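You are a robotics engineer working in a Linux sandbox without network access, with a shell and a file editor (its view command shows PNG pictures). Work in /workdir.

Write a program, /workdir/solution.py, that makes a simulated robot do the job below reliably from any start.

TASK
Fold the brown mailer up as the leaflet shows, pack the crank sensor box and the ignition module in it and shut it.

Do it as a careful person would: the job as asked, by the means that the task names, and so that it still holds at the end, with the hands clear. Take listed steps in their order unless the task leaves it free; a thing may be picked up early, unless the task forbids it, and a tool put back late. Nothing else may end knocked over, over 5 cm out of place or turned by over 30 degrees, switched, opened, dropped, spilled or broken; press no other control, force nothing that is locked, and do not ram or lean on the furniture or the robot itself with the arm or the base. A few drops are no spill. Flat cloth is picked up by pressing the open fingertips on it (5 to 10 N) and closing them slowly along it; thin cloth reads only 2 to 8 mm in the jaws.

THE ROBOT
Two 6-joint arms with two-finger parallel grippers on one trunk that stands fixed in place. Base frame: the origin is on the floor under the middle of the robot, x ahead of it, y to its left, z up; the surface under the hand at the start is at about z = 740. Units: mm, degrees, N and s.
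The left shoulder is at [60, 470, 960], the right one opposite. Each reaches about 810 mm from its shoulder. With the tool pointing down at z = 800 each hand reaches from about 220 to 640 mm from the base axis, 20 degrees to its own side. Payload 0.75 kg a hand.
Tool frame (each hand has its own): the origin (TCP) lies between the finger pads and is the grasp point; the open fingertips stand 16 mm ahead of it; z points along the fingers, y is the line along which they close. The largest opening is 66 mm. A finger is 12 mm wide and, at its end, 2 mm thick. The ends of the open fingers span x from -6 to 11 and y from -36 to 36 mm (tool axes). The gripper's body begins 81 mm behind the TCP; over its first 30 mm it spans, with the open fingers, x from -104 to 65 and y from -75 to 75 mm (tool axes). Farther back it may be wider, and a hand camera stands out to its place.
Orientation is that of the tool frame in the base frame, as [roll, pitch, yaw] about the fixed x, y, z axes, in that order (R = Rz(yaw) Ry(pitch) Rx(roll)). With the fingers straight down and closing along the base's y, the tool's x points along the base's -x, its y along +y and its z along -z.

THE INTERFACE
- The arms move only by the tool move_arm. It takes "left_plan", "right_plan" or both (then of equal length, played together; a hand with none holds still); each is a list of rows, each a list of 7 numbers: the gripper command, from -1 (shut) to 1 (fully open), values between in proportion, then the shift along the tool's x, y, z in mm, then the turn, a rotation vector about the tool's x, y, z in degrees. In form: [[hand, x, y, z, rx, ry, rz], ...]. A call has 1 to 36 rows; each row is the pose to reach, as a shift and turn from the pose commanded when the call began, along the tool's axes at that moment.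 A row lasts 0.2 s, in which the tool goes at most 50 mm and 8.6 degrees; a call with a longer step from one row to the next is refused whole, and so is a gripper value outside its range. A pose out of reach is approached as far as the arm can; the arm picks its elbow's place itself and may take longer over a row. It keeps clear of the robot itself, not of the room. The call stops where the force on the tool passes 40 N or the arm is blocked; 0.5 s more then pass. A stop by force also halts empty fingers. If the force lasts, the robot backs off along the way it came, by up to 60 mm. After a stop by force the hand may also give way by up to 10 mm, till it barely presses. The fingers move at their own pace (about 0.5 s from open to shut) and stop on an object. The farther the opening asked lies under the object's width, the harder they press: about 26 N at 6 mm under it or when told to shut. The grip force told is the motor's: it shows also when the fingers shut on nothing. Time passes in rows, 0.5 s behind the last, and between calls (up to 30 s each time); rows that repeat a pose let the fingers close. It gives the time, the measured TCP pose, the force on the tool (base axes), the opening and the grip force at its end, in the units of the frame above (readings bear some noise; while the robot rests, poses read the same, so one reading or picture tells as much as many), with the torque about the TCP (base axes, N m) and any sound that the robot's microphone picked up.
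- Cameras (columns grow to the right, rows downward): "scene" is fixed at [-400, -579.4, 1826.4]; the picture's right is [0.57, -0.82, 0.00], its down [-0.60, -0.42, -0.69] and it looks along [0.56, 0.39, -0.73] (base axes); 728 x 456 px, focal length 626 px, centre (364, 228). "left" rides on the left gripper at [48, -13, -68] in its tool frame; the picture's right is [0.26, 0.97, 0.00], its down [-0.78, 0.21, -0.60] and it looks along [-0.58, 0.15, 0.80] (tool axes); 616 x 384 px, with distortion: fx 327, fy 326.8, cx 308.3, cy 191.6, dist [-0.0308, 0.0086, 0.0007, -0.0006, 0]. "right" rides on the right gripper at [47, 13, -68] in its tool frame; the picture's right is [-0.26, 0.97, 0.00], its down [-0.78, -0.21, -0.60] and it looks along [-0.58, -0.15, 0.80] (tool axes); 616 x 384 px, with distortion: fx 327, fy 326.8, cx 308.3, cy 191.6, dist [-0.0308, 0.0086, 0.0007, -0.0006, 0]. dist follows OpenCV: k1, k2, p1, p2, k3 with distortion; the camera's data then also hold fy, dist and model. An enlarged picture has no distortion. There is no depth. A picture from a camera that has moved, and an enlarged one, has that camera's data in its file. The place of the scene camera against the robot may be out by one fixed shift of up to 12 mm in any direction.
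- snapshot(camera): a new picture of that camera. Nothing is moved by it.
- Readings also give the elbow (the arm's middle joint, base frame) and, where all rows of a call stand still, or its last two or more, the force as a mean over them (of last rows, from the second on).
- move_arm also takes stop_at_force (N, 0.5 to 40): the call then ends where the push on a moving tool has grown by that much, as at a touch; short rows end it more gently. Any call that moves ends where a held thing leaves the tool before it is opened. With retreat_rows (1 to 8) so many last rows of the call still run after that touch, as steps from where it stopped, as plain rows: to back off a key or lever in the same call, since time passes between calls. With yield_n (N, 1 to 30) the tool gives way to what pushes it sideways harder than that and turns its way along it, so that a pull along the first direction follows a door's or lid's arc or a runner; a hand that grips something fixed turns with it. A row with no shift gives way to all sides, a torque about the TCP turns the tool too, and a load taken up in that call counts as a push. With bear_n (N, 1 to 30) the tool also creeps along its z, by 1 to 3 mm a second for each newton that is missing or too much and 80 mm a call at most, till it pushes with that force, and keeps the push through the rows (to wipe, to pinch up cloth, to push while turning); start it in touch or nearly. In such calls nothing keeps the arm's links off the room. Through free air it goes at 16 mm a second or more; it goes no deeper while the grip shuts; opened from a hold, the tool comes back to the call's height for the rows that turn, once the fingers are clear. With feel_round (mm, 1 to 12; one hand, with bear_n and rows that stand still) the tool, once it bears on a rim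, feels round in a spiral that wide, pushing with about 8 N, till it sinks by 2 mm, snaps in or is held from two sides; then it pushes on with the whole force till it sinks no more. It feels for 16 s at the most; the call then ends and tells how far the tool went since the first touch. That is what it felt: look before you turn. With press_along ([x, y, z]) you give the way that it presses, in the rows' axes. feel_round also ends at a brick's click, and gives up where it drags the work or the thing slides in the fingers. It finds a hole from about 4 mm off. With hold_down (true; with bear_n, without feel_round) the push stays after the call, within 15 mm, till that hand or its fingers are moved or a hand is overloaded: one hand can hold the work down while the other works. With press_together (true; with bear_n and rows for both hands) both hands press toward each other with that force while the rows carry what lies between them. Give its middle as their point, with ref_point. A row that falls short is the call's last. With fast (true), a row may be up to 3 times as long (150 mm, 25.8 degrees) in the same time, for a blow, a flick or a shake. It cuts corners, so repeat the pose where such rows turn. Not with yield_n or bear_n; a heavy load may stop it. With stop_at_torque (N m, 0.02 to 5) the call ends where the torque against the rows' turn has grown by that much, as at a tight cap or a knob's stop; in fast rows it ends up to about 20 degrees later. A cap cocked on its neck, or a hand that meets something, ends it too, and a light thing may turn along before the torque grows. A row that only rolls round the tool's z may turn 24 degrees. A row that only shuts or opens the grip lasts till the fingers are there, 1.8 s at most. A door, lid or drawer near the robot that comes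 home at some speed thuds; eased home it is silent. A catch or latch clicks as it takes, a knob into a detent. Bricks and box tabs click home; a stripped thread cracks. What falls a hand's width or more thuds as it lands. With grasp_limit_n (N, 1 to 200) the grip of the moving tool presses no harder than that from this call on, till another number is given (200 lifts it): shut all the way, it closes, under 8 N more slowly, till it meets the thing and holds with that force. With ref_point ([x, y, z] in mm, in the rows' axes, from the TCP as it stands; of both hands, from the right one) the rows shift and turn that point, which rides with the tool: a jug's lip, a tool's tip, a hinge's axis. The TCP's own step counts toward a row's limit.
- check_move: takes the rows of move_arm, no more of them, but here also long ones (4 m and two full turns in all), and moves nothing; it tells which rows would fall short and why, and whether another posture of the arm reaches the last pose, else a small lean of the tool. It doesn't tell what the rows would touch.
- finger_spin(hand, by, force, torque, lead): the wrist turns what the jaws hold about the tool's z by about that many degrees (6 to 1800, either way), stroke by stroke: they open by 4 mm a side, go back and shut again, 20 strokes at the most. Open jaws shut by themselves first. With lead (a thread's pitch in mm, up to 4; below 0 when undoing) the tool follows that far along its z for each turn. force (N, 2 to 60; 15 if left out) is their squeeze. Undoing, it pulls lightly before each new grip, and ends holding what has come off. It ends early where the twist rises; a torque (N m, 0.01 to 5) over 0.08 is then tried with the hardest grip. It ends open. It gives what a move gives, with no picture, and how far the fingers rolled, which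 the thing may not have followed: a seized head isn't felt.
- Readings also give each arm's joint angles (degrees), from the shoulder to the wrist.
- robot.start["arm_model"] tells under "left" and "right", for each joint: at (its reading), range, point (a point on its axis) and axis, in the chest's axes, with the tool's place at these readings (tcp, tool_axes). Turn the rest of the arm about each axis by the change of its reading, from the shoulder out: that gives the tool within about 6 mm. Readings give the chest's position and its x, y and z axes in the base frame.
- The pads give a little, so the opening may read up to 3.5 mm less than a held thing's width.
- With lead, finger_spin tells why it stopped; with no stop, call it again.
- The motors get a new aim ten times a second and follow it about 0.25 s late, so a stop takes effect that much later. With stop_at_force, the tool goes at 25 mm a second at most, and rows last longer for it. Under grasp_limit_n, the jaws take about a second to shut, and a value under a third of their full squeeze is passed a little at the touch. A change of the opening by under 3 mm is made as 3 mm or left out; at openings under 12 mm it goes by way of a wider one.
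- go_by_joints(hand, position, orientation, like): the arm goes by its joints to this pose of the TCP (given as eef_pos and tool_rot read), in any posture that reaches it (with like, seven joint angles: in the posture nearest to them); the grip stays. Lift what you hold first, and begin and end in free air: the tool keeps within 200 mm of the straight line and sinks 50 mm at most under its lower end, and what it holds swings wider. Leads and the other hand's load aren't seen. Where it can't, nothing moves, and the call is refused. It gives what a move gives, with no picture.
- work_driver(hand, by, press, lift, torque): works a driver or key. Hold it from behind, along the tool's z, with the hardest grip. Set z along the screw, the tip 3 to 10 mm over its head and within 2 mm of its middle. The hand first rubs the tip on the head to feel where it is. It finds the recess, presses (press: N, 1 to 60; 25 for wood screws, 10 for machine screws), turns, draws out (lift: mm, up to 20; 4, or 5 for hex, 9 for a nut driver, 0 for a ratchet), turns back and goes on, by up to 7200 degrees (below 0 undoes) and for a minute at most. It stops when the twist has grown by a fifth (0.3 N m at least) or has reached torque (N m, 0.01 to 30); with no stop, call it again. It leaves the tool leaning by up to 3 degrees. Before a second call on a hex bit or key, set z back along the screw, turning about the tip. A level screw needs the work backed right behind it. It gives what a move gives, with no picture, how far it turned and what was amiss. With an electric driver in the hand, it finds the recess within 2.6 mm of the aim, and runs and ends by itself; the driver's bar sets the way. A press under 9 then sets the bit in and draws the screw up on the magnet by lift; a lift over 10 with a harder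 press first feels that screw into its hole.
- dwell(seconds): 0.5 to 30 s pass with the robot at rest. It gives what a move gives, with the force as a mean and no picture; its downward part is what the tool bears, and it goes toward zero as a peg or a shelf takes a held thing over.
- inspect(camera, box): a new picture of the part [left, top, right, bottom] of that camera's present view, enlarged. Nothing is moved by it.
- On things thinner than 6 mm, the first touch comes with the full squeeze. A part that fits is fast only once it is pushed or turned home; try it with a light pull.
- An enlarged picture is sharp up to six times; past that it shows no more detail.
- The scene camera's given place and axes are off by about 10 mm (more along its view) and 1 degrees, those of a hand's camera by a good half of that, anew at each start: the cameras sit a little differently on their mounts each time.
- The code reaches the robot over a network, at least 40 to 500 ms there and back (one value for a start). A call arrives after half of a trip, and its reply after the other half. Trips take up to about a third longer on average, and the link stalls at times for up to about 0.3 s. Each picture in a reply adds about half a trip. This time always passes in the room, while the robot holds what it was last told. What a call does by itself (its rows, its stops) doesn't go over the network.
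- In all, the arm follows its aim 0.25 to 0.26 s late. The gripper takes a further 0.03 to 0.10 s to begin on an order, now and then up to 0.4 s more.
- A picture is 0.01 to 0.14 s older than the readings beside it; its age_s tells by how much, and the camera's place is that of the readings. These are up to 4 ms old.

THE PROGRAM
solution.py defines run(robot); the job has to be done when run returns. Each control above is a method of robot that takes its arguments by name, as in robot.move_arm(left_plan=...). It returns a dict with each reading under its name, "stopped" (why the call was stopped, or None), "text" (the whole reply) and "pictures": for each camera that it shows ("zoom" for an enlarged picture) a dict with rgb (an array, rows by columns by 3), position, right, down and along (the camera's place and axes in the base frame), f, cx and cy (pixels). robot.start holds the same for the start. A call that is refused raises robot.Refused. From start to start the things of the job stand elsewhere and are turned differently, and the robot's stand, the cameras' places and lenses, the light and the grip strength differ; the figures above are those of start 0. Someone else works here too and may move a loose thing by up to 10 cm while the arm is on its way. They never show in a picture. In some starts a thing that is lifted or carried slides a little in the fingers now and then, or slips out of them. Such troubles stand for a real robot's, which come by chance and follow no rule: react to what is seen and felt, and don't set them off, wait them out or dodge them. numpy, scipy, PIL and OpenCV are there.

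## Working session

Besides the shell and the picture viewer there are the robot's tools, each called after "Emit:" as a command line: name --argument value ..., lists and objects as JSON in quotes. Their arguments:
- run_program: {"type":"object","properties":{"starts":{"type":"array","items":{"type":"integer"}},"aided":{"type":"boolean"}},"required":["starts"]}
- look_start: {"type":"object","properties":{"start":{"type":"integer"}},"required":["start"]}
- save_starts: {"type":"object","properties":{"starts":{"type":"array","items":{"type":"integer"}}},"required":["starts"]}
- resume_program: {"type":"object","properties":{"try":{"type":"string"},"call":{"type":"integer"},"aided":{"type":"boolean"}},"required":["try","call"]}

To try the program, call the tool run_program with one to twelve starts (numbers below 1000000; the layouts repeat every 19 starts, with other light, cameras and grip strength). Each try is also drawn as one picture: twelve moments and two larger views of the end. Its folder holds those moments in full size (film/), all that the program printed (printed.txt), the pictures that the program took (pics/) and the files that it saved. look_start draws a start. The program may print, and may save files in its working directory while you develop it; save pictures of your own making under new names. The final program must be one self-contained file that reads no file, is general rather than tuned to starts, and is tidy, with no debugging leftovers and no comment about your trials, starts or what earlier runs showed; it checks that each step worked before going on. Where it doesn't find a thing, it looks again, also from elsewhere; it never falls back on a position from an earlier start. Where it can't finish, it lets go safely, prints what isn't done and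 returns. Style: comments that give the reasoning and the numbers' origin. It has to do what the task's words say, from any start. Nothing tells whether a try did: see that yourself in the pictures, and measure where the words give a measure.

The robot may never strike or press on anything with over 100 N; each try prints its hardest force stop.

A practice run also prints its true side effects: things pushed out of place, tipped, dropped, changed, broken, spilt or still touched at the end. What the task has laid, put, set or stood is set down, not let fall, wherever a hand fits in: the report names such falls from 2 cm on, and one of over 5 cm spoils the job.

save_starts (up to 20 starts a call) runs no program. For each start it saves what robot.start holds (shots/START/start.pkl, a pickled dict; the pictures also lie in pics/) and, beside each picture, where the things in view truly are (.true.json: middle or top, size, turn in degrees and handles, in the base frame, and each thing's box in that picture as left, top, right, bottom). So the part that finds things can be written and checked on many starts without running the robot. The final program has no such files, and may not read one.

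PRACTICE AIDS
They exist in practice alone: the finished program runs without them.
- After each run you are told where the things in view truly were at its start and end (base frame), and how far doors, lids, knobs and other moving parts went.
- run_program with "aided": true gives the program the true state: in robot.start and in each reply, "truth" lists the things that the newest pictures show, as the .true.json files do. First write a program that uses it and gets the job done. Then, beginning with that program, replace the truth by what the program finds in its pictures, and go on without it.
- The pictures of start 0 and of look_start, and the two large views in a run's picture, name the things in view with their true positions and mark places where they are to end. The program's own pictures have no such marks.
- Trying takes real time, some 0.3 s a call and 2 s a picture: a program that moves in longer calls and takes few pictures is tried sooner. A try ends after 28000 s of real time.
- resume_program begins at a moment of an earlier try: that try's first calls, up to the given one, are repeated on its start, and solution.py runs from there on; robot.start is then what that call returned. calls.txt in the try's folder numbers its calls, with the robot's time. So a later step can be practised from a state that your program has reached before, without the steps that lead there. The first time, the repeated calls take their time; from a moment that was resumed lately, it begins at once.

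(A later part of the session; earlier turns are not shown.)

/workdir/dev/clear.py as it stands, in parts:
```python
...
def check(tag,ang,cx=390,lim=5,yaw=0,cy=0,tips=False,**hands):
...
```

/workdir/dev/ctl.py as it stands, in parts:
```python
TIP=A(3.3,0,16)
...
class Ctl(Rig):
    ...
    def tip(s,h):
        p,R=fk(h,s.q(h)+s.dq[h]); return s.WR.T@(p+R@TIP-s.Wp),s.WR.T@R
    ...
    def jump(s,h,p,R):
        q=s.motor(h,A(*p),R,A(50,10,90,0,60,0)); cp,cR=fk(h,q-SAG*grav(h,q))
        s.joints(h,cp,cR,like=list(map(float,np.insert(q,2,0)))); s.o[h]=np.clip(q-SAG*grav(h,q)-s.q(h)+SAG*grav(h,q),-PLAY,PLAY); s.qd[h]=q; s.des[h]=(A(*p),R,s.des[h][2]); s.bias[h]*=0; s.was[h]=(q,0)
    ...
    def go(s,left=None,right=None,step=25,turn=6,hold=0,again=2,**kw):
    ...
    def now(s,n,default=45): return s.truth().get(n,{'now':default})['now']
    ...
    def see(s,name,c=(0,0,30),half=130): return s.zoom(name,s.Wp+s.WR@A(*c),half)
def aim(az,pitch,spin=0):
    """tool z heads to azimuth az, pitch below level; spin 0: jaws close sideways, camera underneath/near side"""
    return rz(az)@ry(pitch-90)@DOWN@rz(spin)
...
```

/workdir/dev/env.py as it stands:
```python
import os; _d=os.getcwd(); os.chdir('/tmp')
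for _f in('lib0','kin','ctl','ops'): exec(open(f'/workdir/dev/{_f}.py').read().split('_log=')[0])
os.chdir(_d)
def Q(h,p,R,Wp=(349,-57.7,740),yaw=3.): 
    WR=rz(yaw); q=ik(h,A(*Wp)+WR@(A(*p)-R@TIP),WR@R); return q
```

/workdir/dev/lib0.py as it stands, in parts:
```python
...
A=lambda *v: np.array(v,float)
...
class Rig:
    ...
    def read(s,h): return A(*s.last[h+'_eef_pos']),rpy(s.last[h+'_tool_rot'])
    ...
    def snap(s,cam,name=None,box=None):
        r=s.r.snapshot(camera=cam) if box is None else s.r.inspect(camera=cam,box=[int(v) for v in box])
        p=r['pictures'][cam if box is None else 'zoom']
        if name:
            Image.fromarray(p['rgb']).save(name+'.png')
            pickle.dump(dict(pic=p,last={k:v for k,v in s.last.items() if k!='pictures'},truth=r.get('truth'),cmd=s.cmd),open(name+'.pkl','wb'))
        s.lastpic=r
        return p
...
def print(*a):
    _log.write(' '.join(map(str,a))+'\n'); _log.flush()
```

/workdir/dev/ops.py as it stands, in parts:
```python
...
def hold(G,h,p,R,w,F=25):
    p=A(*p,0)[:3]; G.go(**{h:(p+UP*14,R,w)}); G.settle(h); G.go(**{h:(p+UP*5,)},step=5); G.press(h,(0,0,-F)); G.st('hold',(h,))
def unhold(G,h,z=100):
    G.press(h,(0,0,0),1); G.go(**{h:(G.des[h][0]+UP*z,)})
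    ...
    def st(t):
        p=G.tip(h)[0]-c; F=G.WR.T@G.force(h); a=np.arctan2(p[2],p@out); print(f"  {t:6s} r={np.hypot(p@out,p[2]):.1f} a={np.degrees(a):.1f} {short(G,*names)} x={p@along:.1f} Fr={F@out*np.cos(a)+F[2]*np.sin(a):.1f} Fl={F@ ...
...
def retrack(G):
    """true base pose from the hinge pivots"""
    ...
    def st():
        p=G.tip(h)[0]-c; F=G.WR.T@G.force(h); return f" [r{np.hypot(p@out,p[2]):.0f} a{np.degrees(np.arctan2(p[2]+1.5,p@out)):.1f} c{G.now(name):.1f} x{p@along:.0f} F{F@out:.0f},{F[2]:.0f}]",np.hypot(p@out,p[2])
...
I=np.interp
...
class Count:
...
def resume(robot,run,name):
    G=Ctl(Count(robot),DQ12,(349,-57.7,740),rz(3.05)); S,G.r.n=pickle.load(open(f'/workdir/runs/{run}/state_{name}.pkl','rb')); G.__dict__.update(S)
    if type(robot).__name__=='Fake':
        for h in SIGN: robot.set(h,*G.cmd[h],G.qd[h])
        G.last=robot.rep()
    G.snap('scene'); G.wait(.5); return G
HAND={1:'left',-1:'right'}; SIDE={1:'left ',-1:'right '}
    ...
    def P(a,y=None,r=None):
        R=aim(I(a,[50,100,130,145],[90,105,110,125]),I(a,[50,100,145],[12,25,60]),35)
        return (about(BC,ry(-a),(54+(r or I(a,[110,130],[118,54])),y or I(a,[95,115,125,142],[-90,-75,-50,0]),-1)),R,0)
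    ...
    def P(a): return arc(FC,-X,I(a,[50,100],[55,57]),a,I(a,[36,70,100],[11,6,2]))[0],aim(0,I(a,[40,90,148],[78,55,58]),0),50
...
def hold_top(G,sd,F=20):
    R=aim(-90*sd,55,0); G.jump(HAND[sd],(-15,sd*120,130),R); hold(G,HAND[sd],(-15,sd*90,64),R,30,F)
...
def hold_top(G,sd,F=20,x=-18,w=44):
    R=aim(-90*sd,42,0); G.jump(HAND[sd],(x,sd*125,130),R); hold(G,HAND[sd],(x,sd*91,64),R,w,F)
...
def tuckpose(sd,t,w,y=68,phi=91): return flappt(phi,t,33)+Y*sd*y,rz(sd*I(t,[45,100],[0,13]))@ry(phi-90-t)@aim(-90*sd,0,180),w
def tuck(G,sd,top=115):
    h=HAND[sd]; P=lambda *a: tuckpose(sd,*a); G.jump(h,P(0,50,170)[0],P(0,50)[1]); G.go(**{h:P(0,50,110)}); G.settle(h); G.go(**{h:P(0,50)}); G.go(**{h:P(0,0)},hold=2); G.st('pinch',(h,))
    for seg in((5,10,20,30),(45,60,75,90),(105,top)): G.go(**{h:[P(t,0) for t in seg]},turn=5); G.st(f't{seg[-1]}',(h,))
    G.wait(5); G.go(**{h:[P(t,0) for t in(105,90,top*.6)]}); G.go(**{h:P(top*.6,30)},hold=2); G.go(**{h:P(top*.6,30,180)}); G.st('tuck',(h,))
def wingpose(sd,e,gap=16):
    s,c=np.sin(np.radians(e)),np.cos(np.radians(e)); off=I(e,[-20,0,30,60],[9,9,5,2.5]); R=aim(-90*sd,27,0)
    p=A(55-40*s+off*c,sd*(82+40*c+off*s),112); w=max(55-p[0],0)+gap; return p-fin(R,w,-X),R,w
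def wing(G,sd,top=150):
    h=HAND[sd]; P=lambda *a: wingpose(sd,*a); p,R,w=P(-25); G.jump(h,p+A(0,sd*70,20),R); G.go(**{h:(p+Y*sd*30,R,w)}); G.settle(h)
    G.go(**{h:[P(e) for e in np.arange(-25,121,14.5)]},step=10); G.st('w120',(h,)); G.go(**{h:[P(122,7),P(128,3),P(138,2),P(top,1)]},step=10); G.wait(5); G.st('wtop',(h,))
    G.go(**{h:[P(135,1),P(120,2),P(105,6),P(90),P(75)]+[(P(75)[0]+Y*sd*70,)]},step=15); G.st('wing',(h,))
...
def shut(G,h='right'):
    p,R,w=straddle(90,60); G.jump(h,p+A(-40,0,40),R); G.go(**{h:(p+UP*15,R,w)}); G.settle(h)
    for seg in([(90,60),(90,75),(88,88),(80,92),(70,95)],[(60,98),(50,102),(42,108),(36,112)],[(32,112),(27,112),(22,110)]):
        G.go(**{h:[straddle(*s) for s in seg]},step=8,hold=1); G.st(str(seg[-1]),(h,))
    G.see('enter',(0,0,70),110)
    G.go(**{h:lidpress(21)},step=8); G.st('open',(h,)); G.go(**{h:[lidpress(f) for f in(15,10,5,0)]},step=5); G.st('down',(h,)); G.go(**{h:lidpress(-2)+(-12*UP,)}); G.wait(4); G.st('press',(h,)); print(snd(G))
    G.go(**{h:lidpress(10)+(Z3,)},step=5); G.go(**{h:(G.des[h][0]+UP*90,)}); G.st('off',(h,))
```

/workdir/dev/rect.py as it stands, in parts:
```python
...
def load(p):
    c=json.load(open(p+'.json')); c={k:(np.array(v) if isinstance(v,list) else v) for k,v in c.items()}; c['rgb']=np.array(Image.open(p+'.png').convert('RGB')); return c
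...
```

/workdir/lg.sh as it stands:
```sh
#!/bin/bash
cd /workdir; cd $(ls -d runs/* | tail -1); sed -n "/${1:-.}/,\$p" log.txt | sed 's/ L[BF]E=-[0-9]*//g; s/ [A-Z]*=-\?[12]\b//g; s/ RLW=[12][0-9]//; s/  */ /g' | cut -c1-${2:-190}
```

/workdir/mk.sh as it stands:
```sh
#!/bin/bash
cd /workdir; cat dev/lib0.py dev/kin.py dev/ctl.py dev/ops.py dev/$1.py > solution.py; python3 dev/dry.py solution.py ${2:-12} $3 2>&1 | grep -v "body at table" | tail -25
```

Emit:
resume_program --try "046_start12" --call 273 --aided true

```text
start 12: the program crashed; ended at 660 s after 85 calls; force stops 0; side effects: none; picture: runs/047_start12/film.png
truly, at the start (base frame, mm): brown mailer middle [349.0, -58.0, 741.0], turned -87.0 degrees; crank sensor box middle [336.0, -364.0, 749.0], turned 153.0 degrees; brown mailer inside top [353.0, -57.0, 743.0], turned -87.0 degrees; ignition module middle [399.0, 300.0, 748.0], turned -128.0 degrees; brown mailer left wall top middle [340.0, 102.0, 742.0], turned to -0.0 degrees (shut 90.0, open 0.0); brown mailer left outer wall middle [342.0, 67.0, 742.0], turned to -0.0 degrees (shut 90.0, open 0.0); brown mailer left inner wall middle [338.0, 136.0, 742.0], turned to -0.0 degrees (shut 90.0, open 0.0); brown mailer left front ear middle [259.0, 51.0, 742.0], turned to -0.0 degrees (shut 90.0, open 0.0); brown mailer left back ear middle [427.0, 60.0, 741.0], turned to 0.0 degrees (shut 90.0, open 0.0); brown mailer front wall middle [264.0, -62.0, 741.0], turned to 0.0 degrees (shut 90.0, open 0.0); brown mailer back wall middle [434.0, -53.0, 741.0], turned to -0.0 degrees (shut 90.0, open 0.0); brown mailer left lid wing middle [513.0, 57.0, 741.0], turned to 0.0 degrees (shut 90.0, open 0.0); brown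 mailer right inner wall middle [359.0, -252.0, 741.0], turned to -0.0 degrees (shut 90.0, open 0.0); brown mailer right wall top middle [358.0, -217.0, 741.0], turned to -0.0 degrees (shut 90.0, open 0.0); brown mailer right outer wall middle [356.0, -183.0, 741.0], turned to -0.0 degrees (shut 90.0, open 0.0); brown mailer right front ear middle [271.0, -176.0, 741.0], turned to -0.0 degrees (shut 90.0, open 0.0)
truly, at the end (base frame, mm): brown mailer middle [347.0, -33.0, 741.0], turned -47.0 degrees; crank sensor box middle [372.0, -51.0, 752.0], turned -139.0 degrees; brown mailer inside top [350.0, -30.0, 743.0], turned -47.0 degrees; ignition module middle [335.0, -3.0, 751.0], turned -140.0 degrees; brown mailer left back ear middle [308.0, 54.0, 771.0], turned to 89.5 degrees (shut 90.0, open 0.0); brown mailer right lid wing middle [455.0, -76.0, 857.0], turned to 0.3 degrees (shut 90.0, open 0.0); brown mailer left lid wing middle [310.0, 76.0, 857.0], turned to 8.7 degrees (shut 90.0, open 0.0); brown mailer right wall top middle [408.0, -99.0, 805.0], turned to 79.9 degrees (shut 90.0, open 0.0); brown mailer left wall top middle [286.0, 34.0, 805.0], turned to 80.1 degrees (shut 90.0, open 0.0); brown mailer left outer wall middle [284.0, 36.0, 773.0], turned to 89.6 degrees (shut 90.0, open 0.0); brown mailer left inner wall middle [288.0, 31.0, 775.0], turned to 99.1 degrees (shut 90.0, open 0.0); brown mailer tuck flap middle [363.0, -17.0, 920.0], turned to 63.2 degrees (shut 90.0, open 0.0); brown mailer right inner wall middle [405.0, -96.0, 775.0], turned to 99.4 degrees (shut 90.0, open 0.0); brown mailer right outer wall middle [410.0, -101.0, 773.0], turned to 89.6 degrees (shut 90.0, open 0.0); brown mailer lid middle [384.0, 2.0, 857.0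], turned to 1.6 degrees (shut 90.0, open 0.0); brown mailer right back ear middle [430.0, -79.0, 771.0], turned to 89.5 degrees (shut 90.0, open 0.0)
truly, parts that move: brown mailer left wall top turns from 90 (shut) to 0 (open) degrees: -0 at the start, -0 to 99 on the way, 80.1 at the end; brown mailer left outer wall turns from 90 (shut) to 0 (open) degrees: -0 at the start, -0.1 to 90.4 on the way, 89.6 at the end; brown mailer left inner wall turns from 90 (shut) to 0 (open) degrees: -0 at the start, -0 to 110.3 on the way, 99.1 at the end; brown mailer left front ear turns from 90 (shut) to 0 (open) degrees: -0 at the start, -0 to 90.1 on the way, 89.5 at the end; brown mailer left back ear turns from 90 (shut) to 0 (open) degrees: 0 at the start, 0 to 90.1 on the way, 89.5 at the end; brown mailer front wall turns from 90 (shut) to 0 (open) degrees: 0 at the start, 0 to 89.5 on the way, 89.5 at the end; brown mailer back wall turns from 90 (shut) to 0 (open) degrees: -0 at the start, -0 to 91.2 on the way, 91.1 at the end; brown mailer left lid wing turns from 90 (shut) to 0 (open) degrees: 0 at the start, 0 to 13.3 on the way, 8.7 at the end
Traceback (most recent call last):
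  File "solution.py", line 550, in run
    hold_top(G,-1); tuck(G,1); retrack(G); wing(G,1); unhold(G,'right',60); retrack(G); hold_top(G,1); retrack(G); wing(G,-1); retrack(G); G.mark('wings'); G.see('wings',(0,0,90),150)
                                                                                                                   ~~~~^^^^^^
  File "solution.py", line 533, in wing
    h=HAND[sd]; P=lambda *a: wingpose(sd,*a); p,R,w=P(-25); G.jump(h,p+A(0,sd*70,20),R); G.go(**{h:(p+Y*sd*30,R,w)}); G.settle(h)
                                                            ~~~~~~^^^^^^^^^^^^^^^^^^^^^
  File "solution.py", line 152, in jump
    q=s.motor(h,A(*p),R,A(50,10,90,0,60,0)); cp,cR=fk(h,q-SAG*grav(h,q))
  File "solution.py", line 149, in motor
    if q is None or np.any(q<QLO) or np.any(q>QHI): raise ValueError(f'out of reach {h} {p} {q}')
                                                    ^^^^^^^^^^^^^^^^^^^^^^^^^^^^^^^^^^^^^^^^^^^^^
ValueError: out of reach right [  88.4 -184.4  132. ] None
```

```bash
cd /workdir; sed -i 's/s\/  \*\/ \/g/s\/ [LR][BF]E=\\(89\\|90\\)\/\/g; s\/ [LR]OW=90\/\/g; s\/ [LR]IW=\\(99\\|100\\)\/\/g; s\/ [LR]WT=80\/\/g; s\/  *\/ \/g/; s/ s\/ RLW=\[12\]\[0-9\]\/\/;//' lg.sh; ./lg.sh
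```

```text
lifted t=538 | L [-70.3 441.8 108.9] e=[-0.1 0.7 -1.1] F=[-1. -2. -3.] w=47 B[0 0 1]/-0/0
14.3 {'name': 'ignition module', 'centre': [328.0, 436.0, 853.0], 'size': [80.0, 48.0, 17.0], 'yaw': -177.0, 'tilt': 0, 'foot_top_z': [844.0, 862.0]}
in t=550 | L [ 3.4 27.3 9.4] e=[ 0.9 -0.7 1.4] F=[-3. 3. -0.] w=47 B[0 0 1]/-0/0 BW=89 FW=89
(array([ 6.2, 28.4, 11. ]), -177.0, 0)
lifted t=570 | R [ -95.4 -358.5 111.1] e=[-0. -2. 1.1] F=[-1. -0. -3.] w=47 B[0 0 1]/-0/0 BW=89 FW=89
10.6 {'name': 'crank sensor box', 'centre': [337.0, -368.0, 856.0], 'size': [90.0, 48.0, 18.0], 'yaw': 153.0, 'tilt': 1, 'foot_top_z': [846.0, 865.0]}
in t=584 | R [ 2.1 -28. 8.3] e=[-0.4 -0. 0.3] F=[-0. 0. 1.] w=47 B[0 0 1]/-0/0 BW=89 FW=89
(array([ 6.8, -29.6, 12. ]), -177.0, 0)
 retrack [0. 0. 0.] 0.0
MARK packed 318
hold t=598 | R [-19.8 -92. 65.8] e=[-1.8 -1. -3.2] F=[ 1. -2. 20.] w=44 B[0 1 1]/-0/0 BW=89 FW=89
pinch t=609 | L [ 55.8 67.5 202.4] e=[-0.6 -0.5 0.3] F=[-2. 2. 2.] w=2 B[0 1 2]/-0/0 BW=90 FW=89
t30 t=610 | L [ 38.4 67.4 199. ] e=[-1.4 -0.6 1. ] F=[ 2. -0. -0.] w=2 B[0 0 1]/-0/0 BW=90 FW=89 TF=24
t90 t=614 | L [ 20. 66.1 171.6] e=[-2.8 -1.9 2. ] F=[-0. 1. -1.] w=2 B[1 0 2]/-0/0 BW=89 FW=89 L=3 TF=85
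t115 t=616 | L [ 23.7 66.3 157.2] e=[-2. -1.7 1.6] F=[-3. 0. 0.] w=2 B[1 0 2]/-0/0 FW=89 L=3 TF=110
tuck t=627 | L [ 27.5 179.6 182.3] e=[ 2.3 -0.4 0.9] F=[ 2. -1. -2.] w=30 B[1 1 1]/-0/0 BW=90 FW=89 TF=64
 retrack [1. 0.2 0. ] -0.7
w120 t=638 | L [ 47.1 66. 112.1] e=[1.7 1.8 0.1] F=[-3. 2. 1.] w=51 B[-26 2 1]/14/0 BW=91 FW=90 LLW=9 L=4 TF=64
wtop t=645 | L [ 48.8 52.8 113.1] e=[4.1 4.2 1.1] F=[-3. 4. 3.] w=24 B[-24 -1 1]/9/0 BW=91 FW=90 LLW=13 TF=64
wing t=647 | L [ 44.8 165.4 111.3] e=[ 0.5 0.6 -0.7] F=[ 3. -2. -2.] w=53 B[-34 1 1]/14/0 BW=91 FW=90 LLW=8
 retrack [-35.3 6.4 0. ] 12.9
hold t=660 | L [-24.4 106.4 45.1] e=[ -6.4 15.4 -23.9] F=[-0. -1. 1.] w=44 B[-42 -25 1]/28/0 LLW=9 TF=63
 retrack [-42.2 -24.7 0. ] 27.9
```

```bash
cd /workdir
cat >> dev/ops.py <<'E'
def hold_front(G,sd,F=22):
    h=HAND[-sd]; R=aim(0,38,0); G.jump(h,(-60,-sd*120,130),R); G.go(**{h:((-55,sd*35,100),R,40)}); hold(G,h,(-43,sd*35,60),R,40,F)
def leave_front(G,sd):
    h=HAND[-sd]; unhold(G,h,40); G.go(**{h:((-70,-sd*170,140),)})
E
cat > dev/e25.py <<'E'
def run(robot):
    G=resume(robot,'047_start12','packed')
    hold_front(G,1); tuck(G,1); retrack(G); wing(G,1); leave_front(G,1); retrack(G); hold_front(G,-1); retrack(G); wing(G,-1); leave_front(G,-1); retrack(G); G.mark('wings'); G.see('wings',(0,0,90),150)
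    hold_top(G,1,22,0,60); shut(G); unhold(G,'left',60); G.go(left=((0,200,160),),right=((-40,-200,160),)); G.snap('scene'); G.wait(10); G.st('end'); G.see('end',(0,0,60),130)
E
./mk.sh e25
```

```text
!! call 29: hands near (np.float64(21.0), (np.int64(54), np.int64(35)))
!! call 30: hands near (np.float64(20.0), (np.int64(40), np.int64(31)))
!! call 31: hands near (np.float64(19.0), (np.int64(41), np.int64(31)))
!! call 32: hands near (np.float64(18.0), (np.int64(41), np.int64(31)))
dry ok 64 calls 128 s
```

Emit:
resume_program --try "047_start12" --call 318 --aided true

```text
start 12: the program ran to its end; ended at 746 s after 80 calls; force stops 0; side effects: none; picture: runs/048_start12/film.png
truly, at the start (base frame, mm): brown mailer middle [349.0, -58.0, 741.0], turned -87.0 degrees; crank sensor box middle [336.0, -364.0, 749.0], turned 153.0 degrees; brown mailer inside top [353.0, -57.0, 743.0], turned -87.0 degrees; ignition module middle [399.0, 300.0, 748.0], turned -128.0 degrees; brown mailer left wall top middle [340.0, 102.0, 742.0], turned to -0.0 degrees (shut 90.0, open 0.0); brown mailer left outer wall middle [342.0, 67.0, 742.0], turned to -0.0 degrees (shut 90.0, open 0.0); brown mailer left inner wall middle [338.0, 136.0, 742.0], turned to -0.0 degrees (shut 90.0, open 0.0); brown mailer left front ear middle [259.0, 51.0, 742.0], turned to -0.0 degrees (shut 90.0, open 0.0); brown mailer left back ear middle [427.0, 60.0, 741.0], turned to 0.0 degrees (shut 90.0, open 0.0); brown mailer front wall middle [264.0, -62.0, 741.0], turned to 0.0 degrees (shut 90.0, open 0.0); brown mailer back wall middle [434.0, -53.0, 741.0], turned to -0.0 degrees (shut 90.0, open 0.0); brown mailer left lid wing middle [513.0, 57.0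, 741.0], turned to 0.0 degrees (shut 90.0, open 0.0); brown mailer right inner wall middle [359.0, -252.0, 741.0], turned to -0.0 degrees (shut 90.0, open 0.0); brown mailer right wall top middle [358.0, -217.0, 741.0], turned to -0.0 degrees (shut 90.0, open 0.0); brown mailer right outer wall middle [356.0, -183.0, 741.0], turned to -0.0 degrees (shut 90.0, open 0.0); brown mailer right front ear middle [271.0, -176.0, 741.0], turned to -0.0 degrees (shut 90.0, open 0.0)
truly, at the end (base frame, mm): brown mailer middle [444.0, -12.0, 741.0], turned -85.0 degrees; crank sensor box middle [443.0, -43.0, 752.0], turned -175.0 degrees; brown mailer inside top [448.0, -12.0, 743.0], turned -85.0 degrees; ignition module middle [433.0, 20.0, 751.0], turned -174.0 degrees; brown mailer left lid wing middle [463.0, 74.0, 856.0], turned to 85.9 degrees (shut 90.0, open 0.0); brown mailer left wall top middle [436.0, 78.0, 805.0], turned to 80.3 degrees (shut 90.0, open 0.0); brown mailer right lid wing middle [497.0, -112.0, 857.0], turned to 16.4 degrees (shut 90.0, open 0.0); brown mailer right wall top middle [452.0, -102.0, 805.0], turned to 79.9 degrees (shut 90.0, open 0.0); brown mailer left outer wall middle [435.0, 81.0, 773.0], turned to 89.6 degrees (shut 90.0, open 0.0); brown mailer left inner wall middle [436.0, 74.0, 775.0], turned to 98.9 degrees (shut 90.0, open 0.0); brown mailer right outer wall middle [452.0, -105.0, 773.0], turned to 89.6 degrees (shut 90.0, open 0.0); brown mailer right inner wall middle [451.0, -98.0, 775.0], turned to 99.4 degrees (shut 90.0, open 0.0); brown mailer tuck flap middle [464.0, -10.0, 919.0], turned to 65.2 degrees (shut 90.0, open 0.0); brown mailer right back ear middle [482.0, -99.0, 771.0], turned to 89.5 degrees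 (shut 90.0, open 0.0); brown mailer lid middle [494.0, -8.0, 857.0], turned to 3.0 degrees (shut 90.0, open 0.0); brown mailer front wall middle [390.0, -17.0, 773.0], turned to 89.4 degrees (shut 90.0, open 0.0)
truly, parts that move: brown mailer left wall top turns from 90 (shut) to 0 (open) degrees: -0 at the start, -0 to 80.3 on the way, 80.3 at the end; brown mailer left outer wall turns from 90 (shut) to 0 (open) degrees: -0 at the start, -0 to 89.6 on the way, 89.6 at the end; brown mailer left inner wall turns from 90 (shut) to 0 (open) degrees: -0 at the start, -0 to 99.2 on the way, 98.9 at the end; brown mailer left front ear turns from 90 (shut) to 0 (open) degrees: -0 at the start, -0 to 89.5 on the way, 89.5 at the end; brown mailer left back ear turns from 90 (shut) to 0 (open) degrees: 0 at the start, 0 to 89.5 on the way, 89.5 at the end; brown mailer front wall turns from 90 (shut) to 0 (open) degrees: 0 at the start, 0 to 90.4 on the way, 89.4 at the end; brown mailer back wall turns from 90 (shut) to 0 (open) degrees: -0 at the start, -0 to 91.2 on the way, 90.5 at the end; brown mailer left lid wing turns from 90 (shut) to 0 (open) degrees: 0 at the start, 0 to 147.8 on the way, 85.9 at the end
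```

```bash
cd /workdir; ./lg.sh
```

```text
hold t=601 | R [-43.2 35.1 65.8] e=[-0.2 0.1 0.8] F=[ 1. -2. 23.] w=40 B[0 0 2]/-0/0 BW=89 FW=89
pinch t=611 | L [ 56.9 68.1 201.4] e=[ 0.5 0.1 -0.7] F=[-2. 1. 0.] w=2 B[0 0 2]/-0/0 BW=90 FW=89
t30 t=612 | L [ 40.1 67.8 197.8] e=[ 0.3 -0.2 -0.1] F=[ 1. -0. -1.] w=2 B[0 0 1]/-0/0 BW=89 FW=89 TF=24
t90 t=616 | L [ 20.1 68. 170.2] e=[-2.7 -0. 0.5] F=[ 1. -1. -0.] w=2 B[0 0 2]/-0/0 BW=89 FW=89 L=3 TF=85
t115 t=618 | L [ 25. 68. 156.9] e=[-0.7 -0. 1.2] F=[-2. 2. 2.] w=2 B[0 0 2]/-0/0 BW=89 FW=89 TF=111
tuck t=629 | L [ 27.1 181.1 182.5] e=[1.8 1.1 1. ] F=[ 1. -0. -2.] w=30 B[0 0 2]/-0/0 BW=89 FW=89 TF=64
 retrack [0. 0.1 0. ] 0.0
w120 t=637 | L [ 44.9 65.8 109.9] e=[-0.5 1.6 -2.1] F=[-4. 4. 1.] w=52 B[0 0 2]/-1/0 BW=90 FW=88 LLW=118 TF=64
wtop t=644 | L [ 46.6 51.4 109.8] e=[ 1.8 2.8 -2.2] F=[-3. 3. 0.] w=23 B[0 0 2]/-1/0 BW=90 FW=89 LLW=148 TF=64
wing t=647 | L [ 44.6 164.1 109.5] e=[ 0.2 -0.6 -2.5] F=[ 3. -2. -2.] w=53 B[0 0 2]/-1/0 BW=90 FW=89 LLW=86 TF=64
 retrack [-0. -0.5 0. ] -0.1
hold t=664 | L [-43.9 -34.9 64.6] e=[-0.9 0.1 -0.4] F=[ 2. -1. 22.] w=39 B[0 0 2]/-0/1 BW=90 FW=89 LLW=86 TF=64
 retrack [-0. 0.1 0. ] -0.0
w120 t=677 | R [ 63.6 -80.3 115. ] e=[ 18.2 -16.2 3. ] F=[-1. -5. 3.] w=51 B[-1 1 8]/1/7 BW=91 FW=90 LLW=86 L=7 RLW=23 TF=64
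wtop t=684 | R [ 58.4 -60.6 114.1] e=[ 13.6 -12. 2.1] F=[-1. -6. 2.] w=23 B[-1 2 8]/1/7 BW=91 FW=90 LLW=86 L=6 RLW=24 TF=64
wing t=687 | R [ 44.3 -165.6 110.4] e=[-0. -0.8 -1.6] F=[ 4. 1. -2.] w=53 B[ 8 1 39]/-2/45 BW=90 FW=86 RLW=17 TF=72
 retrack [ 4.8 -5.1 0. ] -6.0
MARK wings 370
hold t=702 | L [ -8.4 105.7 38.5] e=[ -8.4 14.7 -30.5] F=[-0. -0. 0.] w=60 B[0 0 1]/1/0 FW=89 LLW=86 RLW=16
(70, 95) t=713 | R [ 13.6 0.2 164. ] e=[ 3. 0.2 -0.1] F=[3. 4. 2.] w=46 B[21 5 1]/10/0 BW=91 FW=89 LLW=86 L=14 RLW=16 TF=91
(36, 112) t=716 | R [-21.1 1.6 103.1] e=[-0.5 1.6 -0.6] F=[-1. 1. 1.] w=41 B[21 5 1]/10/0 BW=91 FW=89 LLW=86 L=3 TF=66
(22, 110) t=718 | R [-29.6 0.1 77.8] e=[-2. 0.1 -5.4] F=[ 1. 5. -2.] w=41 B[21 5 1]/10/0 FW=89 LLW=86 L=3 TF=66
open t=720 | R [-43.5 1. 84.3] e=[-0.5 1. -1.2] F=[-2. -5. 0.] w=66 B[21 5 1]/10/0 BW=91 FW=89 LLW=86 L=3 TF=66
down t=722 | R [-48.4 1.2 59.3] e=[-0.1 1.2 -1.4] F=[1. 0. 1.] w=66 B[21 5 1]/10/0 BW=91 FW=89 LLW=86 L=3
press t=727 | R [-53.7 -5.7 39.9] e=[ -5.3 -5.7 -18.4] F=[1. 0. 1.] w=66 B[21 5 1]/10/0 BW=91 FW=89 LLW=86

off t=730 | R [-47.8 -0.2 156.8] e=[-0.8 -0.2 -6. ] F=[-1. 1. -1.] w=66 B[21 5 1]/10/0 BW=91 FW=89 LLW=86 L=3 RLW=16 TF=65
end t=745 | L [ 1.2 199.6 159.4] e=[ 1.2 -0.4 -0.6] F=[ 3. -1. 0.] w=60 | R [ -39.4 -198.6 158.6] e=[ 0.6 1.4 -1.4] F=[ 3. 3. -1.] w=66 B[23 -2 1]/9/0 LLW=86 RLW=16 TF=65
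```

```bash
cd /workdir; ls runs/048_start12/film runs/048_start12/pics; python3 - <<'E'
import pickle
L=pickle.load(open('runs/048_start12/moves.pkl','rb'))
for c,r in L:
    if 655<r['time']<692:
        T={x['name'].replace('brown mailer ',''):x for x in r.get('truth',[])}; b=T.get('brown mailer')
        print(r['time'],list(c),'L',r['left_eef_pos'],r['left_ft_force'],'R',r['right_eef_pos'],r['right_ft_force'],r['right_gripper_width'],b and (b['centre'],b['yaw'],b['tilt']),T.get('right lid wing',{}).get('now'),r.get('heard',''))
E
```

```text
runs/048_start12/film:
00_522s.png
01_550s.png
02_580s.png
03_589s.png
04_589s.png
05_624s.png
06_624s.png
07_658s.png
08_695s.png
09_732s.png
10_735s.png
11_746s.png

runs/048_start12/pics:
374_scene.json
374_scene.png
375_scene.json
375_scene.png
429_zoom.json
429_zoom.png
445_zoom.json
445_zoom.png
456_scene.json
456_scene.png
458_zoom.json
458_zoom.png
658.2 ['left'] L [354.7, -36.7, 854.8] [-1.6, 4.8, 0.3] R [348.1, -189.8, 894.4] [0.8, 1.0, -0.9] 40.0 ([416.0, -4.0, 741.0], -88.0, 0) 0.3 
659.2 ['left'] L [367.9, -36.8, 828.6] [-2.1, 4.3, 0.5] R [348.1, -189.8, 894.4] [1.5, 1.6, -1.2] 40.0 ([416.0, -4.0, 741.0], -88.0, 0) 0.3 
660.2 ['left'] L [367.8, -39.5, 828.1] [-0.5, 2.4, 1.6] R [348.1, -189.8, 894.4] [0.1, 1.9, -1.3] 40.0 ([416.0, -4.0, 741.0], -88.0, 0) 0.3 
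661.3 ['left'] L [366.9, -37.6, 825.2] [1.5, -5.3, -1.4] R [348.1, -189.8, 894.4] [1.2, 2.4, -1.8] 40.0 ([416.0, -4.0, 741.0], -88.0, 0) 0.3 
662.3 ['left'] L [366.8, -37.1, 825.1] [1.0, -5.3, -1.5] R [348.1, -189.8, 894.4] [0.1, 2.0, -0.4] 40.0 ([416.0, -4.0, 741.0], -88.0, 0) 0.3 
663.3 ['left'] L [366.6, -37.6, 821.0] [0.2, 2.0, 1.2] R [348.1, -189.8, 894.4] [1.3, 2.1, -0.6] 40.0 ([416.0, -4.0, 741.0], -88.0, 0) 0.3 
664.4 ['left'] L [365.6, -37.1, 817.7] [1.7, -1.2, 21.6] R [348.1, -189.8, 894.4] [0.4, 1.8, -1.1] 40.0 ([416.0, -4.0, 742.0], -88.0, 1) 0.3 
669.5 ['right'] L [365.5, -36.9, 817.7] [1.9, -0.7, 23.5] R [515.8, -161.9, 871.4] [-4.0, -1.0, 1.6] 16.0 ([416.0, -4.0, 742.0], -88.0, 1) 0.3 
670.5 ['right'] L [365.5, -36.9, 817.7] [0.9, -0.5, 23.4] R [517.8, -161.5, 871.5] [-4.2, -1.2, 0.8] 16.0 ([416.0, -4.0, 742.0], -88.0, 1) 0.3 
671.5 ['right'] L [365.5, -36.8, 817.7] [1.7, -0.5, 23.3] R [518.6, -163.2, 871.1] [-0.1, -0.3, 0.9] 16.0 ([416.0, -4.0, 742.0], -88.0, 0) 0.3 
672.6 ['right'] L [365.5, -36.8, 817.7] [2.4, 0.0, 22.5] R [517.4, -164.0, 868.3] [-1.7, -0.3, 0.9] 16.0 ([416.0, -3.0, 742.0], -88.0, 0) 0.3 
677.1 ['right'] L [360.6, -36.9, 817.7] [-3.0, 3.6, 26.0] R [490.1, -99.7, 872.9] [-0.6, -4.8, 2.7] 50.8 ([415.0, -3.0, 748.0], -87.0, 7) 23.4 
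678.6 ['right'] L [360.4, -36.9, 817.6] [-2.4, 2.0, 25.8] R [484.4, -80.4, 871.8] [-1.1, -6.3, 2.8] 22.8 ([415.0, -3.0, 748.0], -87.0, 7) 23.7 
686.8 ['right'] L [346.2, -35.7, 794.7] [-3.0, -0.8, 10.3] R [474.5, -185.1, 868.5] [4.0, 1.4, -2.4] 53.0 ([424.0, -3.0, 779.0], -90.0, 45) 16.6 
687.9 ['left'] L [368.4, -37.5, 818.7] [1.0, -1.2, 0.5] R [474.2, -185.1, 868.5] [3.7, 1.3, -1.9] 53.0 ([421.0, -9.0, 741.0], -93.0, 0) 16.5 
688.9 ['left'] L [367.6, -38.0, 855.8] [0.4, 0.4, -1.8] R [474.2, -185.1, 868.5] [4.2, 0.9, -2.5] 53.0 ([421.0, -9.0, 741.0], -93.0, 0) 16.5 
691.3 ['left'] L [329.6, 166.4, 894.3] [0.2, -2.2, -1.4] R [474.2, -185.1, 868.4] [4.0, 0.6, -2.1] 53.0 ([421.0, -9.0, 741.0], -93.0, 0) 16.5 
```

View /workdir/runs/048_start12/film.png

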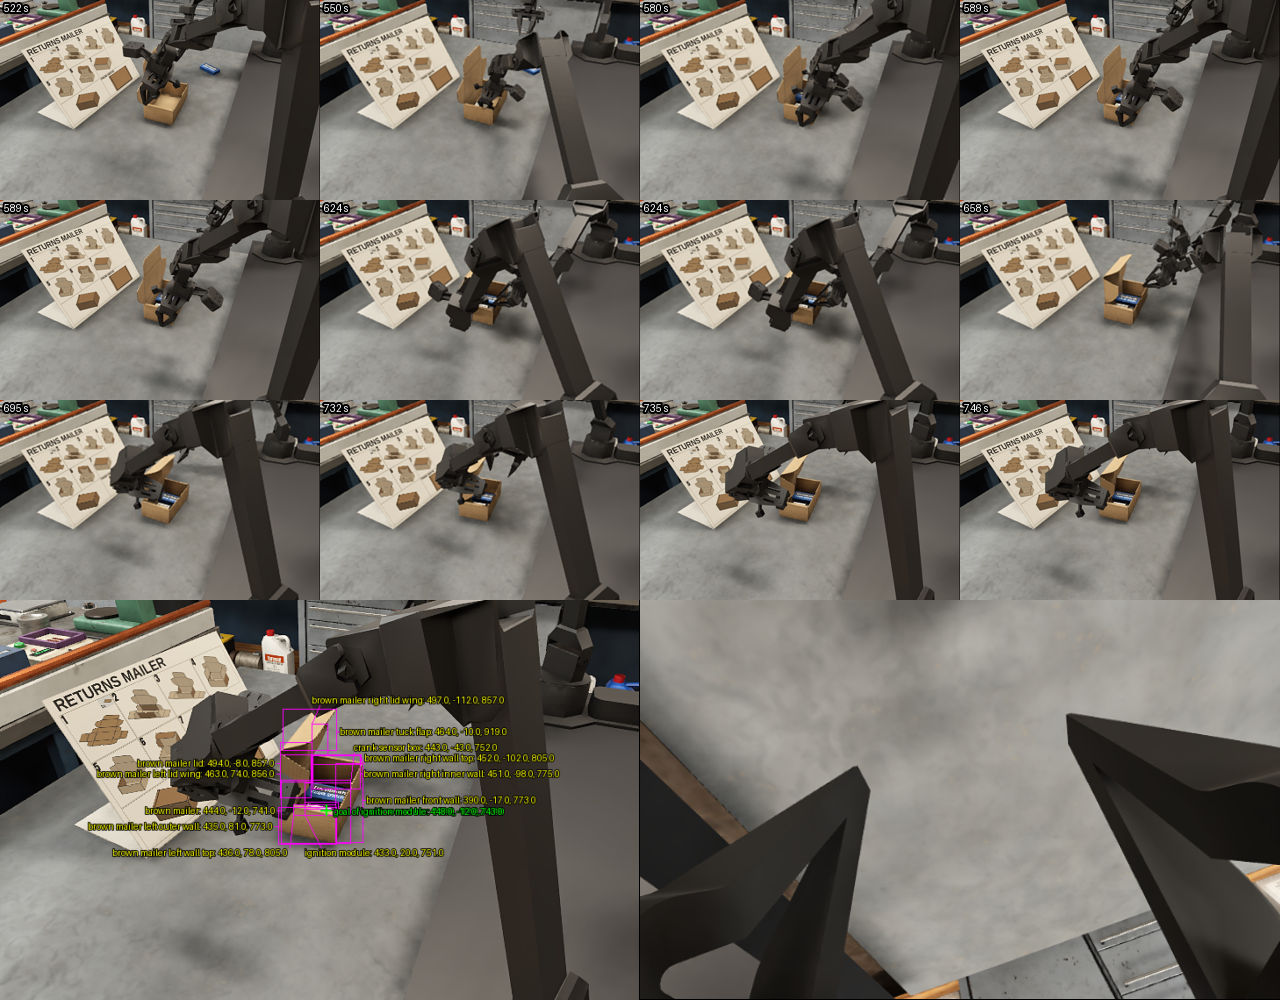

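```bash
cd /workdir
cat >> dev/ops.py <<'E'
def hold_front(G,sd,F=22):
    h=HAND[-sd]; R=aim(35*sd,42,0); G.jump(h,(-70,-sd*100,140),R); G.go(**{h:((-45,sd*80,100),R,0)}); hold(G,h,(-22,sd*90,63),R,0,F)
def leave_front(G,sd):
    h=HAND[-sd]; unhold(G,h,20); G.go(**{h:[((-55,sd*70,110),),((-80,-sd*170,140),)]})
E
cat > /tmp/c.py <<'E'
exec(open('/workdir/dev/clear.py').read())
box0=dict(front=90,back=90,fearL=90,fearR=90,bearL=90,bearR=90,outerL=90,outerR=90,topL=80,topR=80,innerL=100,innerR=100)
H=lambda sd:(A(-22,sd*90,68),aim(35*sd,42,0),0)
for t in(0,30,60,90,115): check(f'tuck {t}',dict(box0,tuck=t),cx=415,left=tuckpose(1,t,3,phi=90),right=H(1))
for sd in(1,-1):
  for e in(0,30,60,90,120,150): check(f'wing{sd} {e}',dict(box0,tuck=64,wingL=e if sd>0 else 88,wingR=e if sd<0 else 0),cx=415,**{HAND[sd]:wingpose(sd,e,16 if e<125 else 1),HAND[-sd]:H(sd)})
E
python3 /tmp/c.py; ./mk.sh e25
```

```text
tuck 0 
tuck 30 
tuck 60 
tuck 90 
tuck 115 
wing1 0  l.fin-/wingL 4
wing1 30 
wing1 60 
wing1 90 
wing1 120 
wing1 150  l.fin+/lid 3 l.fin+/wingL 4
wing-1 0  r.fin+/wingR 4
wing-1 30 
wing-1 60 
wing-1 90 
wing-1 120 
wing-1 150  r.fin-/lid 3 r.fin-/wingR 4
dry ok 64 calls 129 s
```

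Emit:
resume_program --try "047_start12" --call 318 --aided true

```text
start 12: the program ran to its end; ended at 744 s after 80 calls; force stops 0; side effects: none; picture: runs/049_start12/film.png
truly, at the start (base frame, mm): brown mailer middle [349.0, -58.0, 741.0], turned -87.0 degrees; crank sensor box middle [336.0, -364.0, 749.0], turned 153.0 degrees; brown mailer inside top [353.0, -57.0, 743.0], turned -87.0 degrees; ignition module middle [399.0, 300.0, 748.0], turned -128.0 degrees; brown mailer left wall top middle [340.0, 102.0, 742.0], turned to -0.0 degrees (shut 90.0, open 0.0); brown mailer left outer wall middle [342.0, 67.0, 742.0], turned to -0.0 degrees (shut 90.0, open 0.0); brown mailer left inner wall middle [338.0, 136.0, 742.0], turned to -0.0 degrees (shut 90.0, open 0.0); brown mailer left front ear middle [259.0, 51.0, 742.0], turned to -0.0 degrees (shut 90.0, open 0.0); brown mailer left back ear middle [427.0, 60.0, 741.0], turned to 0.0 degrees (shut 90.0, open 0.0); brown mailer front wall middle [264.0, -62.0, 741.0], turned to 0.0 degrees (shut 90.0, open 0.0); brown mailer back wall middle [434.0, -53.0, 741.0], turned to -0.0 degrees (shut 90.0, open 0.0); brown mailer left lid wing middle [513.0, 57.0, 741.0], turned to 0.0 degrees (shut 90.0, open 0.0); brown mailer right inner wall middle [359.0, -252.0, 741.0], turned to -0.0 degrees (shut 90.0, open 0.0); brown mailer right wall top middle [358.0, -217.0, 741.0], turned to -0.0 degrees (shut 90.0, open 0.0); brown mailer right outer wall middle [356.0, -183.0, 741.0], turned to -0.0 degrees (shut 90.0, open 0.0); brown mailer right front ear middle [271.0, -176.0, 741.0], turned to -0.0 degrees (shut 90.0, open 0.0)
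truly, at the end (base frame, mm): brown mailer middle [426.0, -13.0, 741.0], turned -75.0 degrees; crank sensor box middle [432.0, -37.0, 752.0], turned -168.0 degrees; ignition module middle [417.0, 20.0, 751.0], turned -165.0 degrees; brown mailer left wall top middle [403.0, 74.0, 805.0], turned to 80.4 degrees (shut 90.0, open 0.0); brown mailer left outer wall middle [402.0, 77.0, 773.0], turned to 89.6 degrees (shut 90.0, open 0.0); brown mailer right wall top middle [450.0, -100.0, 805.0], turned to 82.0 degrees (shut 90.0, open 0.0); brown mailer left inner wall middle [404.0, 71.0, 775.0], turned to 98.9 degrees (shut 90.0, open 0.0); brown mailer right front ear middle [421.0, -108.0, 772.0], turned to 89.5 degrees (shut 90.0, open 0.0); brown mailer right outer wall middle [451.0, -103.0, 773.0], turned to 89.6 degrees (shut 90.0, open 0.0); brown mailer right inner wall middle [449.0, -96.0, 774.0], turned to 97.3 degrees (shut 90.0, open 0.0); brown mailer tuck flap middle [453.0, -5.0, 921.0], turned to 64.8 degrees (shut 90.0, open 0.0); brown mailer front wall middle [374.0, -27.0, 773.0], turned to 89.5 degrees (shut 90.0, open 0.0); brown mailer back wall middle [478.0, 1.0, 773.0], turned to 90.7 degrees (shut 90.0, open 0.0); leaflet middle [740.0, 27.0, 873.0], turned -96.0 degrees
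truly, parts that move: brown mailer left wall top turns from 90 (shut) to 0 (open) degrees: -0 at the start, -0 to 80.4 on the way, 80.4 at the end; brown mailer left outer wall turns from 90 (shut) to 0 (open) degrees: -0 at the start, -0 to 89.8 on the way, 89.6 at the end; brown mailer left inner wall turns from 90 (shut) to 0 (open) degrees: -0 at the start, -0 to 99.2 on the way, 98.9 at the end; brown mailer left front ear turns from 90 (shut) to 0 (open) degrees: -0 at the start, -0 to -0 on the way, -0 at the end; brown mailer left back ear turns from 90 (shut) to 0 (open) degrees: 0 at the start, 0 to 0 on the way, 0 at the end; brown mailer front wall turns from 90 (shut) to 0 (open) degrees: 0 at the start, 0 to 89.7 on the way, 89.5 at the end; brown mailer back wall turns from 90 (shut) to 0 (open) degrees: -0 at the start, -0 to 91.2 on the way, 90.7 at the end; brown mailer left lid wing turns from 90 (shut) to 0 (open) degrees: 0 at the start, 0 to 23.6 on the way, 10.4 at the end
```

```bash
cd /workdir; ./lg.sh
```

```text
hold t=602 | R [-23.1 82.7 53.2] e=[ -1.1 -7.3 -14.8] F=[ 2. 4. 16.] w=0 B[0 2 2]/-0/0 BW=89 FW=89
pinch t=611 | L [ 58. 66.2 204.4] e=[ 1.6 -1.8 2.4] F=[-2. 2. 0.] w=2 B[0 2 2]/-0/0 BW=89 FW=89
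t30 t=613 | L [ 39.5 66.5 201. ] e=[-0.3 -1.5 3. ] F=[ 2. 0. -0.] w=2 B[0 2 1]/-0/0 BW=89 FW=89 TF=25
t90 t=616 | L [ 20.3 66.6 170.6] e=[-2.5 -1.4 0.9] F=[-0. 0. 0.] w=2 B[0 2 2]/-0/0 BW=89 FW=89 TF=86
t115 t=618 | L [ 23.4 66.7 155.5] e=[-2.3 -1.3 -0.2] F=[-3. 1. 0.] w=2 B[0 2 2]/-0/0 BW=89 FW=89 TF=112
tuck t=629 | L [ 28.6 179.7 182.1] e=[ 3.4 -0.3 0.7] F=[ 3. -1. -3.] w=30 B[-1 1 2]/-1/0 BW=89 FW=89 TF=65
 retrack [-1.2 0.3 0. ] -0.9
w120 t=640 | L [ 62.2 79. 112.3] e=[16.8 14.9 0.3] F=[0. 7. 2.] w=50 B[-6 -4 5]/0/4 BW=91 FW=90 LLW=23 L=8 TF=65
wtop t=647 | L [ 56.4 59. 112.2] e=[11.7 10.4 0.2] F=[-1. 4. 1.] w=22 B[-7 -5 5]/0/4 BW=91 FW=90 LLW=24 L=7 TF=64
wing t=650 | L [ 45.1 165.5 110.9] e=[ 0.8 0.8 -1.1] F=[ 2. -1. -3.] w=53 B[-10 1 5]/11/4 BW=91 FW=89 LLW=11 L=6 TF=74
 retrack [-11. 1.7 0. ] 11.4
hold t=665 | L [-23.7 -83.1 53.3] e=[ -1.7 6.9 -14.7] F=[ 2. -2. 16.] w=0 B[ 0 -2 2]/1/0 BW=91 FW=89 LLW=11 RIW=97 RWT=82 TF=65
 retrack [-0.4 -1.8 0. ] 0.8
w120 t=676 | R [ 57.4 -82.3 113.3] e=[ 12.1 -18.2 1.3] F=[-1. -5. 2.] w=52 B[-6 4 9]/0/9 BW=91 FW=88 LLW=11 L=4 RIW=97 RLW=23 RWT=82 TF=69
wtop t=683 | R [ 49.9 -57.3 112.2] e=[ 5.2 -8.7 0.2] F=[-2. -3. 1.] w=23 B[-6 5 10]/1/9 BW=91 FW=88 LLW=11 L=8 RIW=97 RLW=22 RWT=82 TF=67
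wing t=686 | R [ 42.6 -164.9 108.7] e=[-1.7 -0.1 -3.3] F=[ 4. 1. -2.] w=53 B[-11 0 12]/-7/11 BW=91 FW=88 LLW=11 L=8 RIW=97 RLW=4 RWT=82 TF=82
 retrack [-15.8 -2.5 0. ] -10.2
MARK wings 371
hold t=701 | L [-17. 104.2 33.4] e=[-17. 13.2 -35.6] F=[ 0. -1. 1.] w=60 B[ 2 -2 1]/-3/0 BW=90 FW=89 LLW=8 RIW=97 RLW=4 RWT=82
(70, 95) t=712 | R [ 13.7 -1.5 166.1] e=[ 3.1 -1.5 2. ] F=[ 2. 0. -0.] w=46 B[34 6 1]/11/0 BW=91 FW=89 LLW=10 L=6 RIW=97 RLW=4 RWT=82 TF=74
(36, 112) t=715 | R [-20.7 0. 104.8] e=[-0.1 0. 1.1] F=[-1. -2. 1.] w=40 B[34 6 1]/11/0 BW=91 FW=89 LLW=10 RIW=97 RLW=4 RWT=82 TF=65
(22, 110) t=716 | R [-27.7 1.1 83. ] e=[-0.1 1.1 -0.2] F=[ 3. 4. -1.] w=40 B[34 6 1]/11/0 BW=91 FW=89 LLW=10 RIW=97 RWT=82 TF=65
open t=718 | R [-41.8 0.5 87.7] e=[1.2 0.5 2.2] F=[-2. -4. 0.] w=66 B[34 6 1]/11/0 BW=91 FW=89 LLW=10 RIW=97 RLW=4 RWT=82 TF=65
down t=720 | R [-47. 1.7 63.8] e=[1.4 1.7 3.1] F=[1. 0. 1.] w=66 B[34 6 1]/11/0 BW=91 FW=89 LLW=10 RIW=97 RLW=4 RWT=82 TF=65
press t=725 | R [-50.7 -3. 49.3] e=[-2.2 -3. -9. ] F=[0. 0. 4.] w=66 B[34 6 1]/11/0 BW=91 FW=89 LLW=10 RIW=97 RLW=4 RWT=82 TF=65

off t=728 | R [-45.9 1.8 161.9] e=[ 1.1 1.8 -0.9] F=[-0. 1. -2.] w=66 B[34 6 1]/11/0 BW=91 FW=89 LLW=10 RIW=97 RLW=4 RWT=82 TF=65
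end t=744 | L [ -4.3 198.9 153.4] e=[-4.3 -1.1 -6.6] F=[ 3. -2. -1.] w=60 | R [ -39. -198.3 161. ] e=[1. 1.7 1. ] F=[3. 3. 1.] w=66 B[37 -5 1]/11/0 FW=90 RIW=97 RWT=82 TF=65
```

```bash
cd /workdir
python3 - <<'E'
s=open('dev/ops.py').read()
s=s.replace("p=A(55-40*s+off*c,sd*(82+40*c+off*s),112)","r=I(e,[60,120],[45,40]); p=A(55-r*s+off*c,sd*(82+r*c+off*s),114)")
s=s.replace("G.go(**{h:[P(e) for e in np.arange(-25,121,14.5)]},step=10); G.st('w120',(h,))","G.go(**{h:[P(e) for e in np.arange(-25,48,12)]},step=7); G.st('w47',(h,)); G.go(**{h:[P(e) for e in np.arange(60,121,15)]},step=10); G.st('w120',(h,)); need(G,G.now(SIDE[sd]+'lid wing',120)>100)")
s+='''
def need(G,ok): assert ok or type(G.r.r).__name__=='Fake'
def hold_front(G,sd,F=22):
    h=HAND[-sd]; R=aim(30*sd,48,-90*sd); G.jump(h,(-70,-sd*100,140),R); G.go(**{h:((-40,sd*80,100),R,0)}); hold(G,h,(-12,sd*91,63),R,0,F); need(G,G.tip(h)[0][2]>62)
'''
open('dev/ops.py','w').write(s)
E
sed -i 's/H=lambda sd:.*/H=lambda sd:(A(-12,sd*91,68),aim(30*sd,48,-90*sd),0); print(H(1)[1][:,0],Q("right",*H(1)[:2],(415,0,740),0))/' /tmp/c.py; python3 /tmp/c.py | awk 'NF>2'; ./mk.sh e25
```

```text
[ 0.5 -0.9 -0. ] [ 66.2  50.6  66.4 -43.4  35.1 -23.7]
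tuck 60  HANDS tip+ 28
tuck 90  HANDS fin- 25
tuck 115  HANDS fin- 27
wing1 90  HANDS tip- 29
wing1 120  HANDS tip- 29
wing1 150  l.fin+/lid 3 l.fin+/wingL 4 HANDS rail 24
wing-1 90  HANDS tip+ 29
wing-1 120  HANDS tip+ 29
wing-1 150  r.fin-/lid 3 r.fin-/wingR 4 HANDS rail 24
!! call 5: hands near (np.float64(19.0), (np.int64(33), np.int64(84)))
!! call 6: hands near (np.float64(21.0), (np.int64(33), np.int64(84)))
!! call 31: hands near (np.float64(22.0), (np.int64(86), np.int64(8)))
!! call 32: hands near (np.float64(21.0), (np.int64(89), np.int64(12)))
!! call 33: hands near (np.float64(21.0), (np.int64(89), np.int64(12)))
dry ok 66 calls 134 s
```

```bash
cd /workdir; sed -i 's/aim(30\*sd,48,-90\*sd)/aim(30*sd,48,90*sd)/' /tmp/c.py dev/ops.py; python3 /tmp/c.py | awk 'NF>2'; ./mk.sh e25
```

```text
[-0.5  0.9 -0. ] [ 65.7  49.8  68.  -44.   34.2 156.7]
tuck 60  HANDS tip+ 27
tuck 90  HANDS cam 25
tuck 115  HANDS cam 22
wing1 90  HANDS tip- 29
wing1 120  HANDS tip- 28
wing1 150  l.fin+/lid 3 l.fin+/wingL 4 HANDS rail 27
wing-1 90  HANDS tip+ 29
wing-1 120  HANDS tip+ 28
wing-1 150  r.fin-/lid 3 r.fin-/wingR 4 HANDS rail 27
dry ok 66 calls 134 s
```

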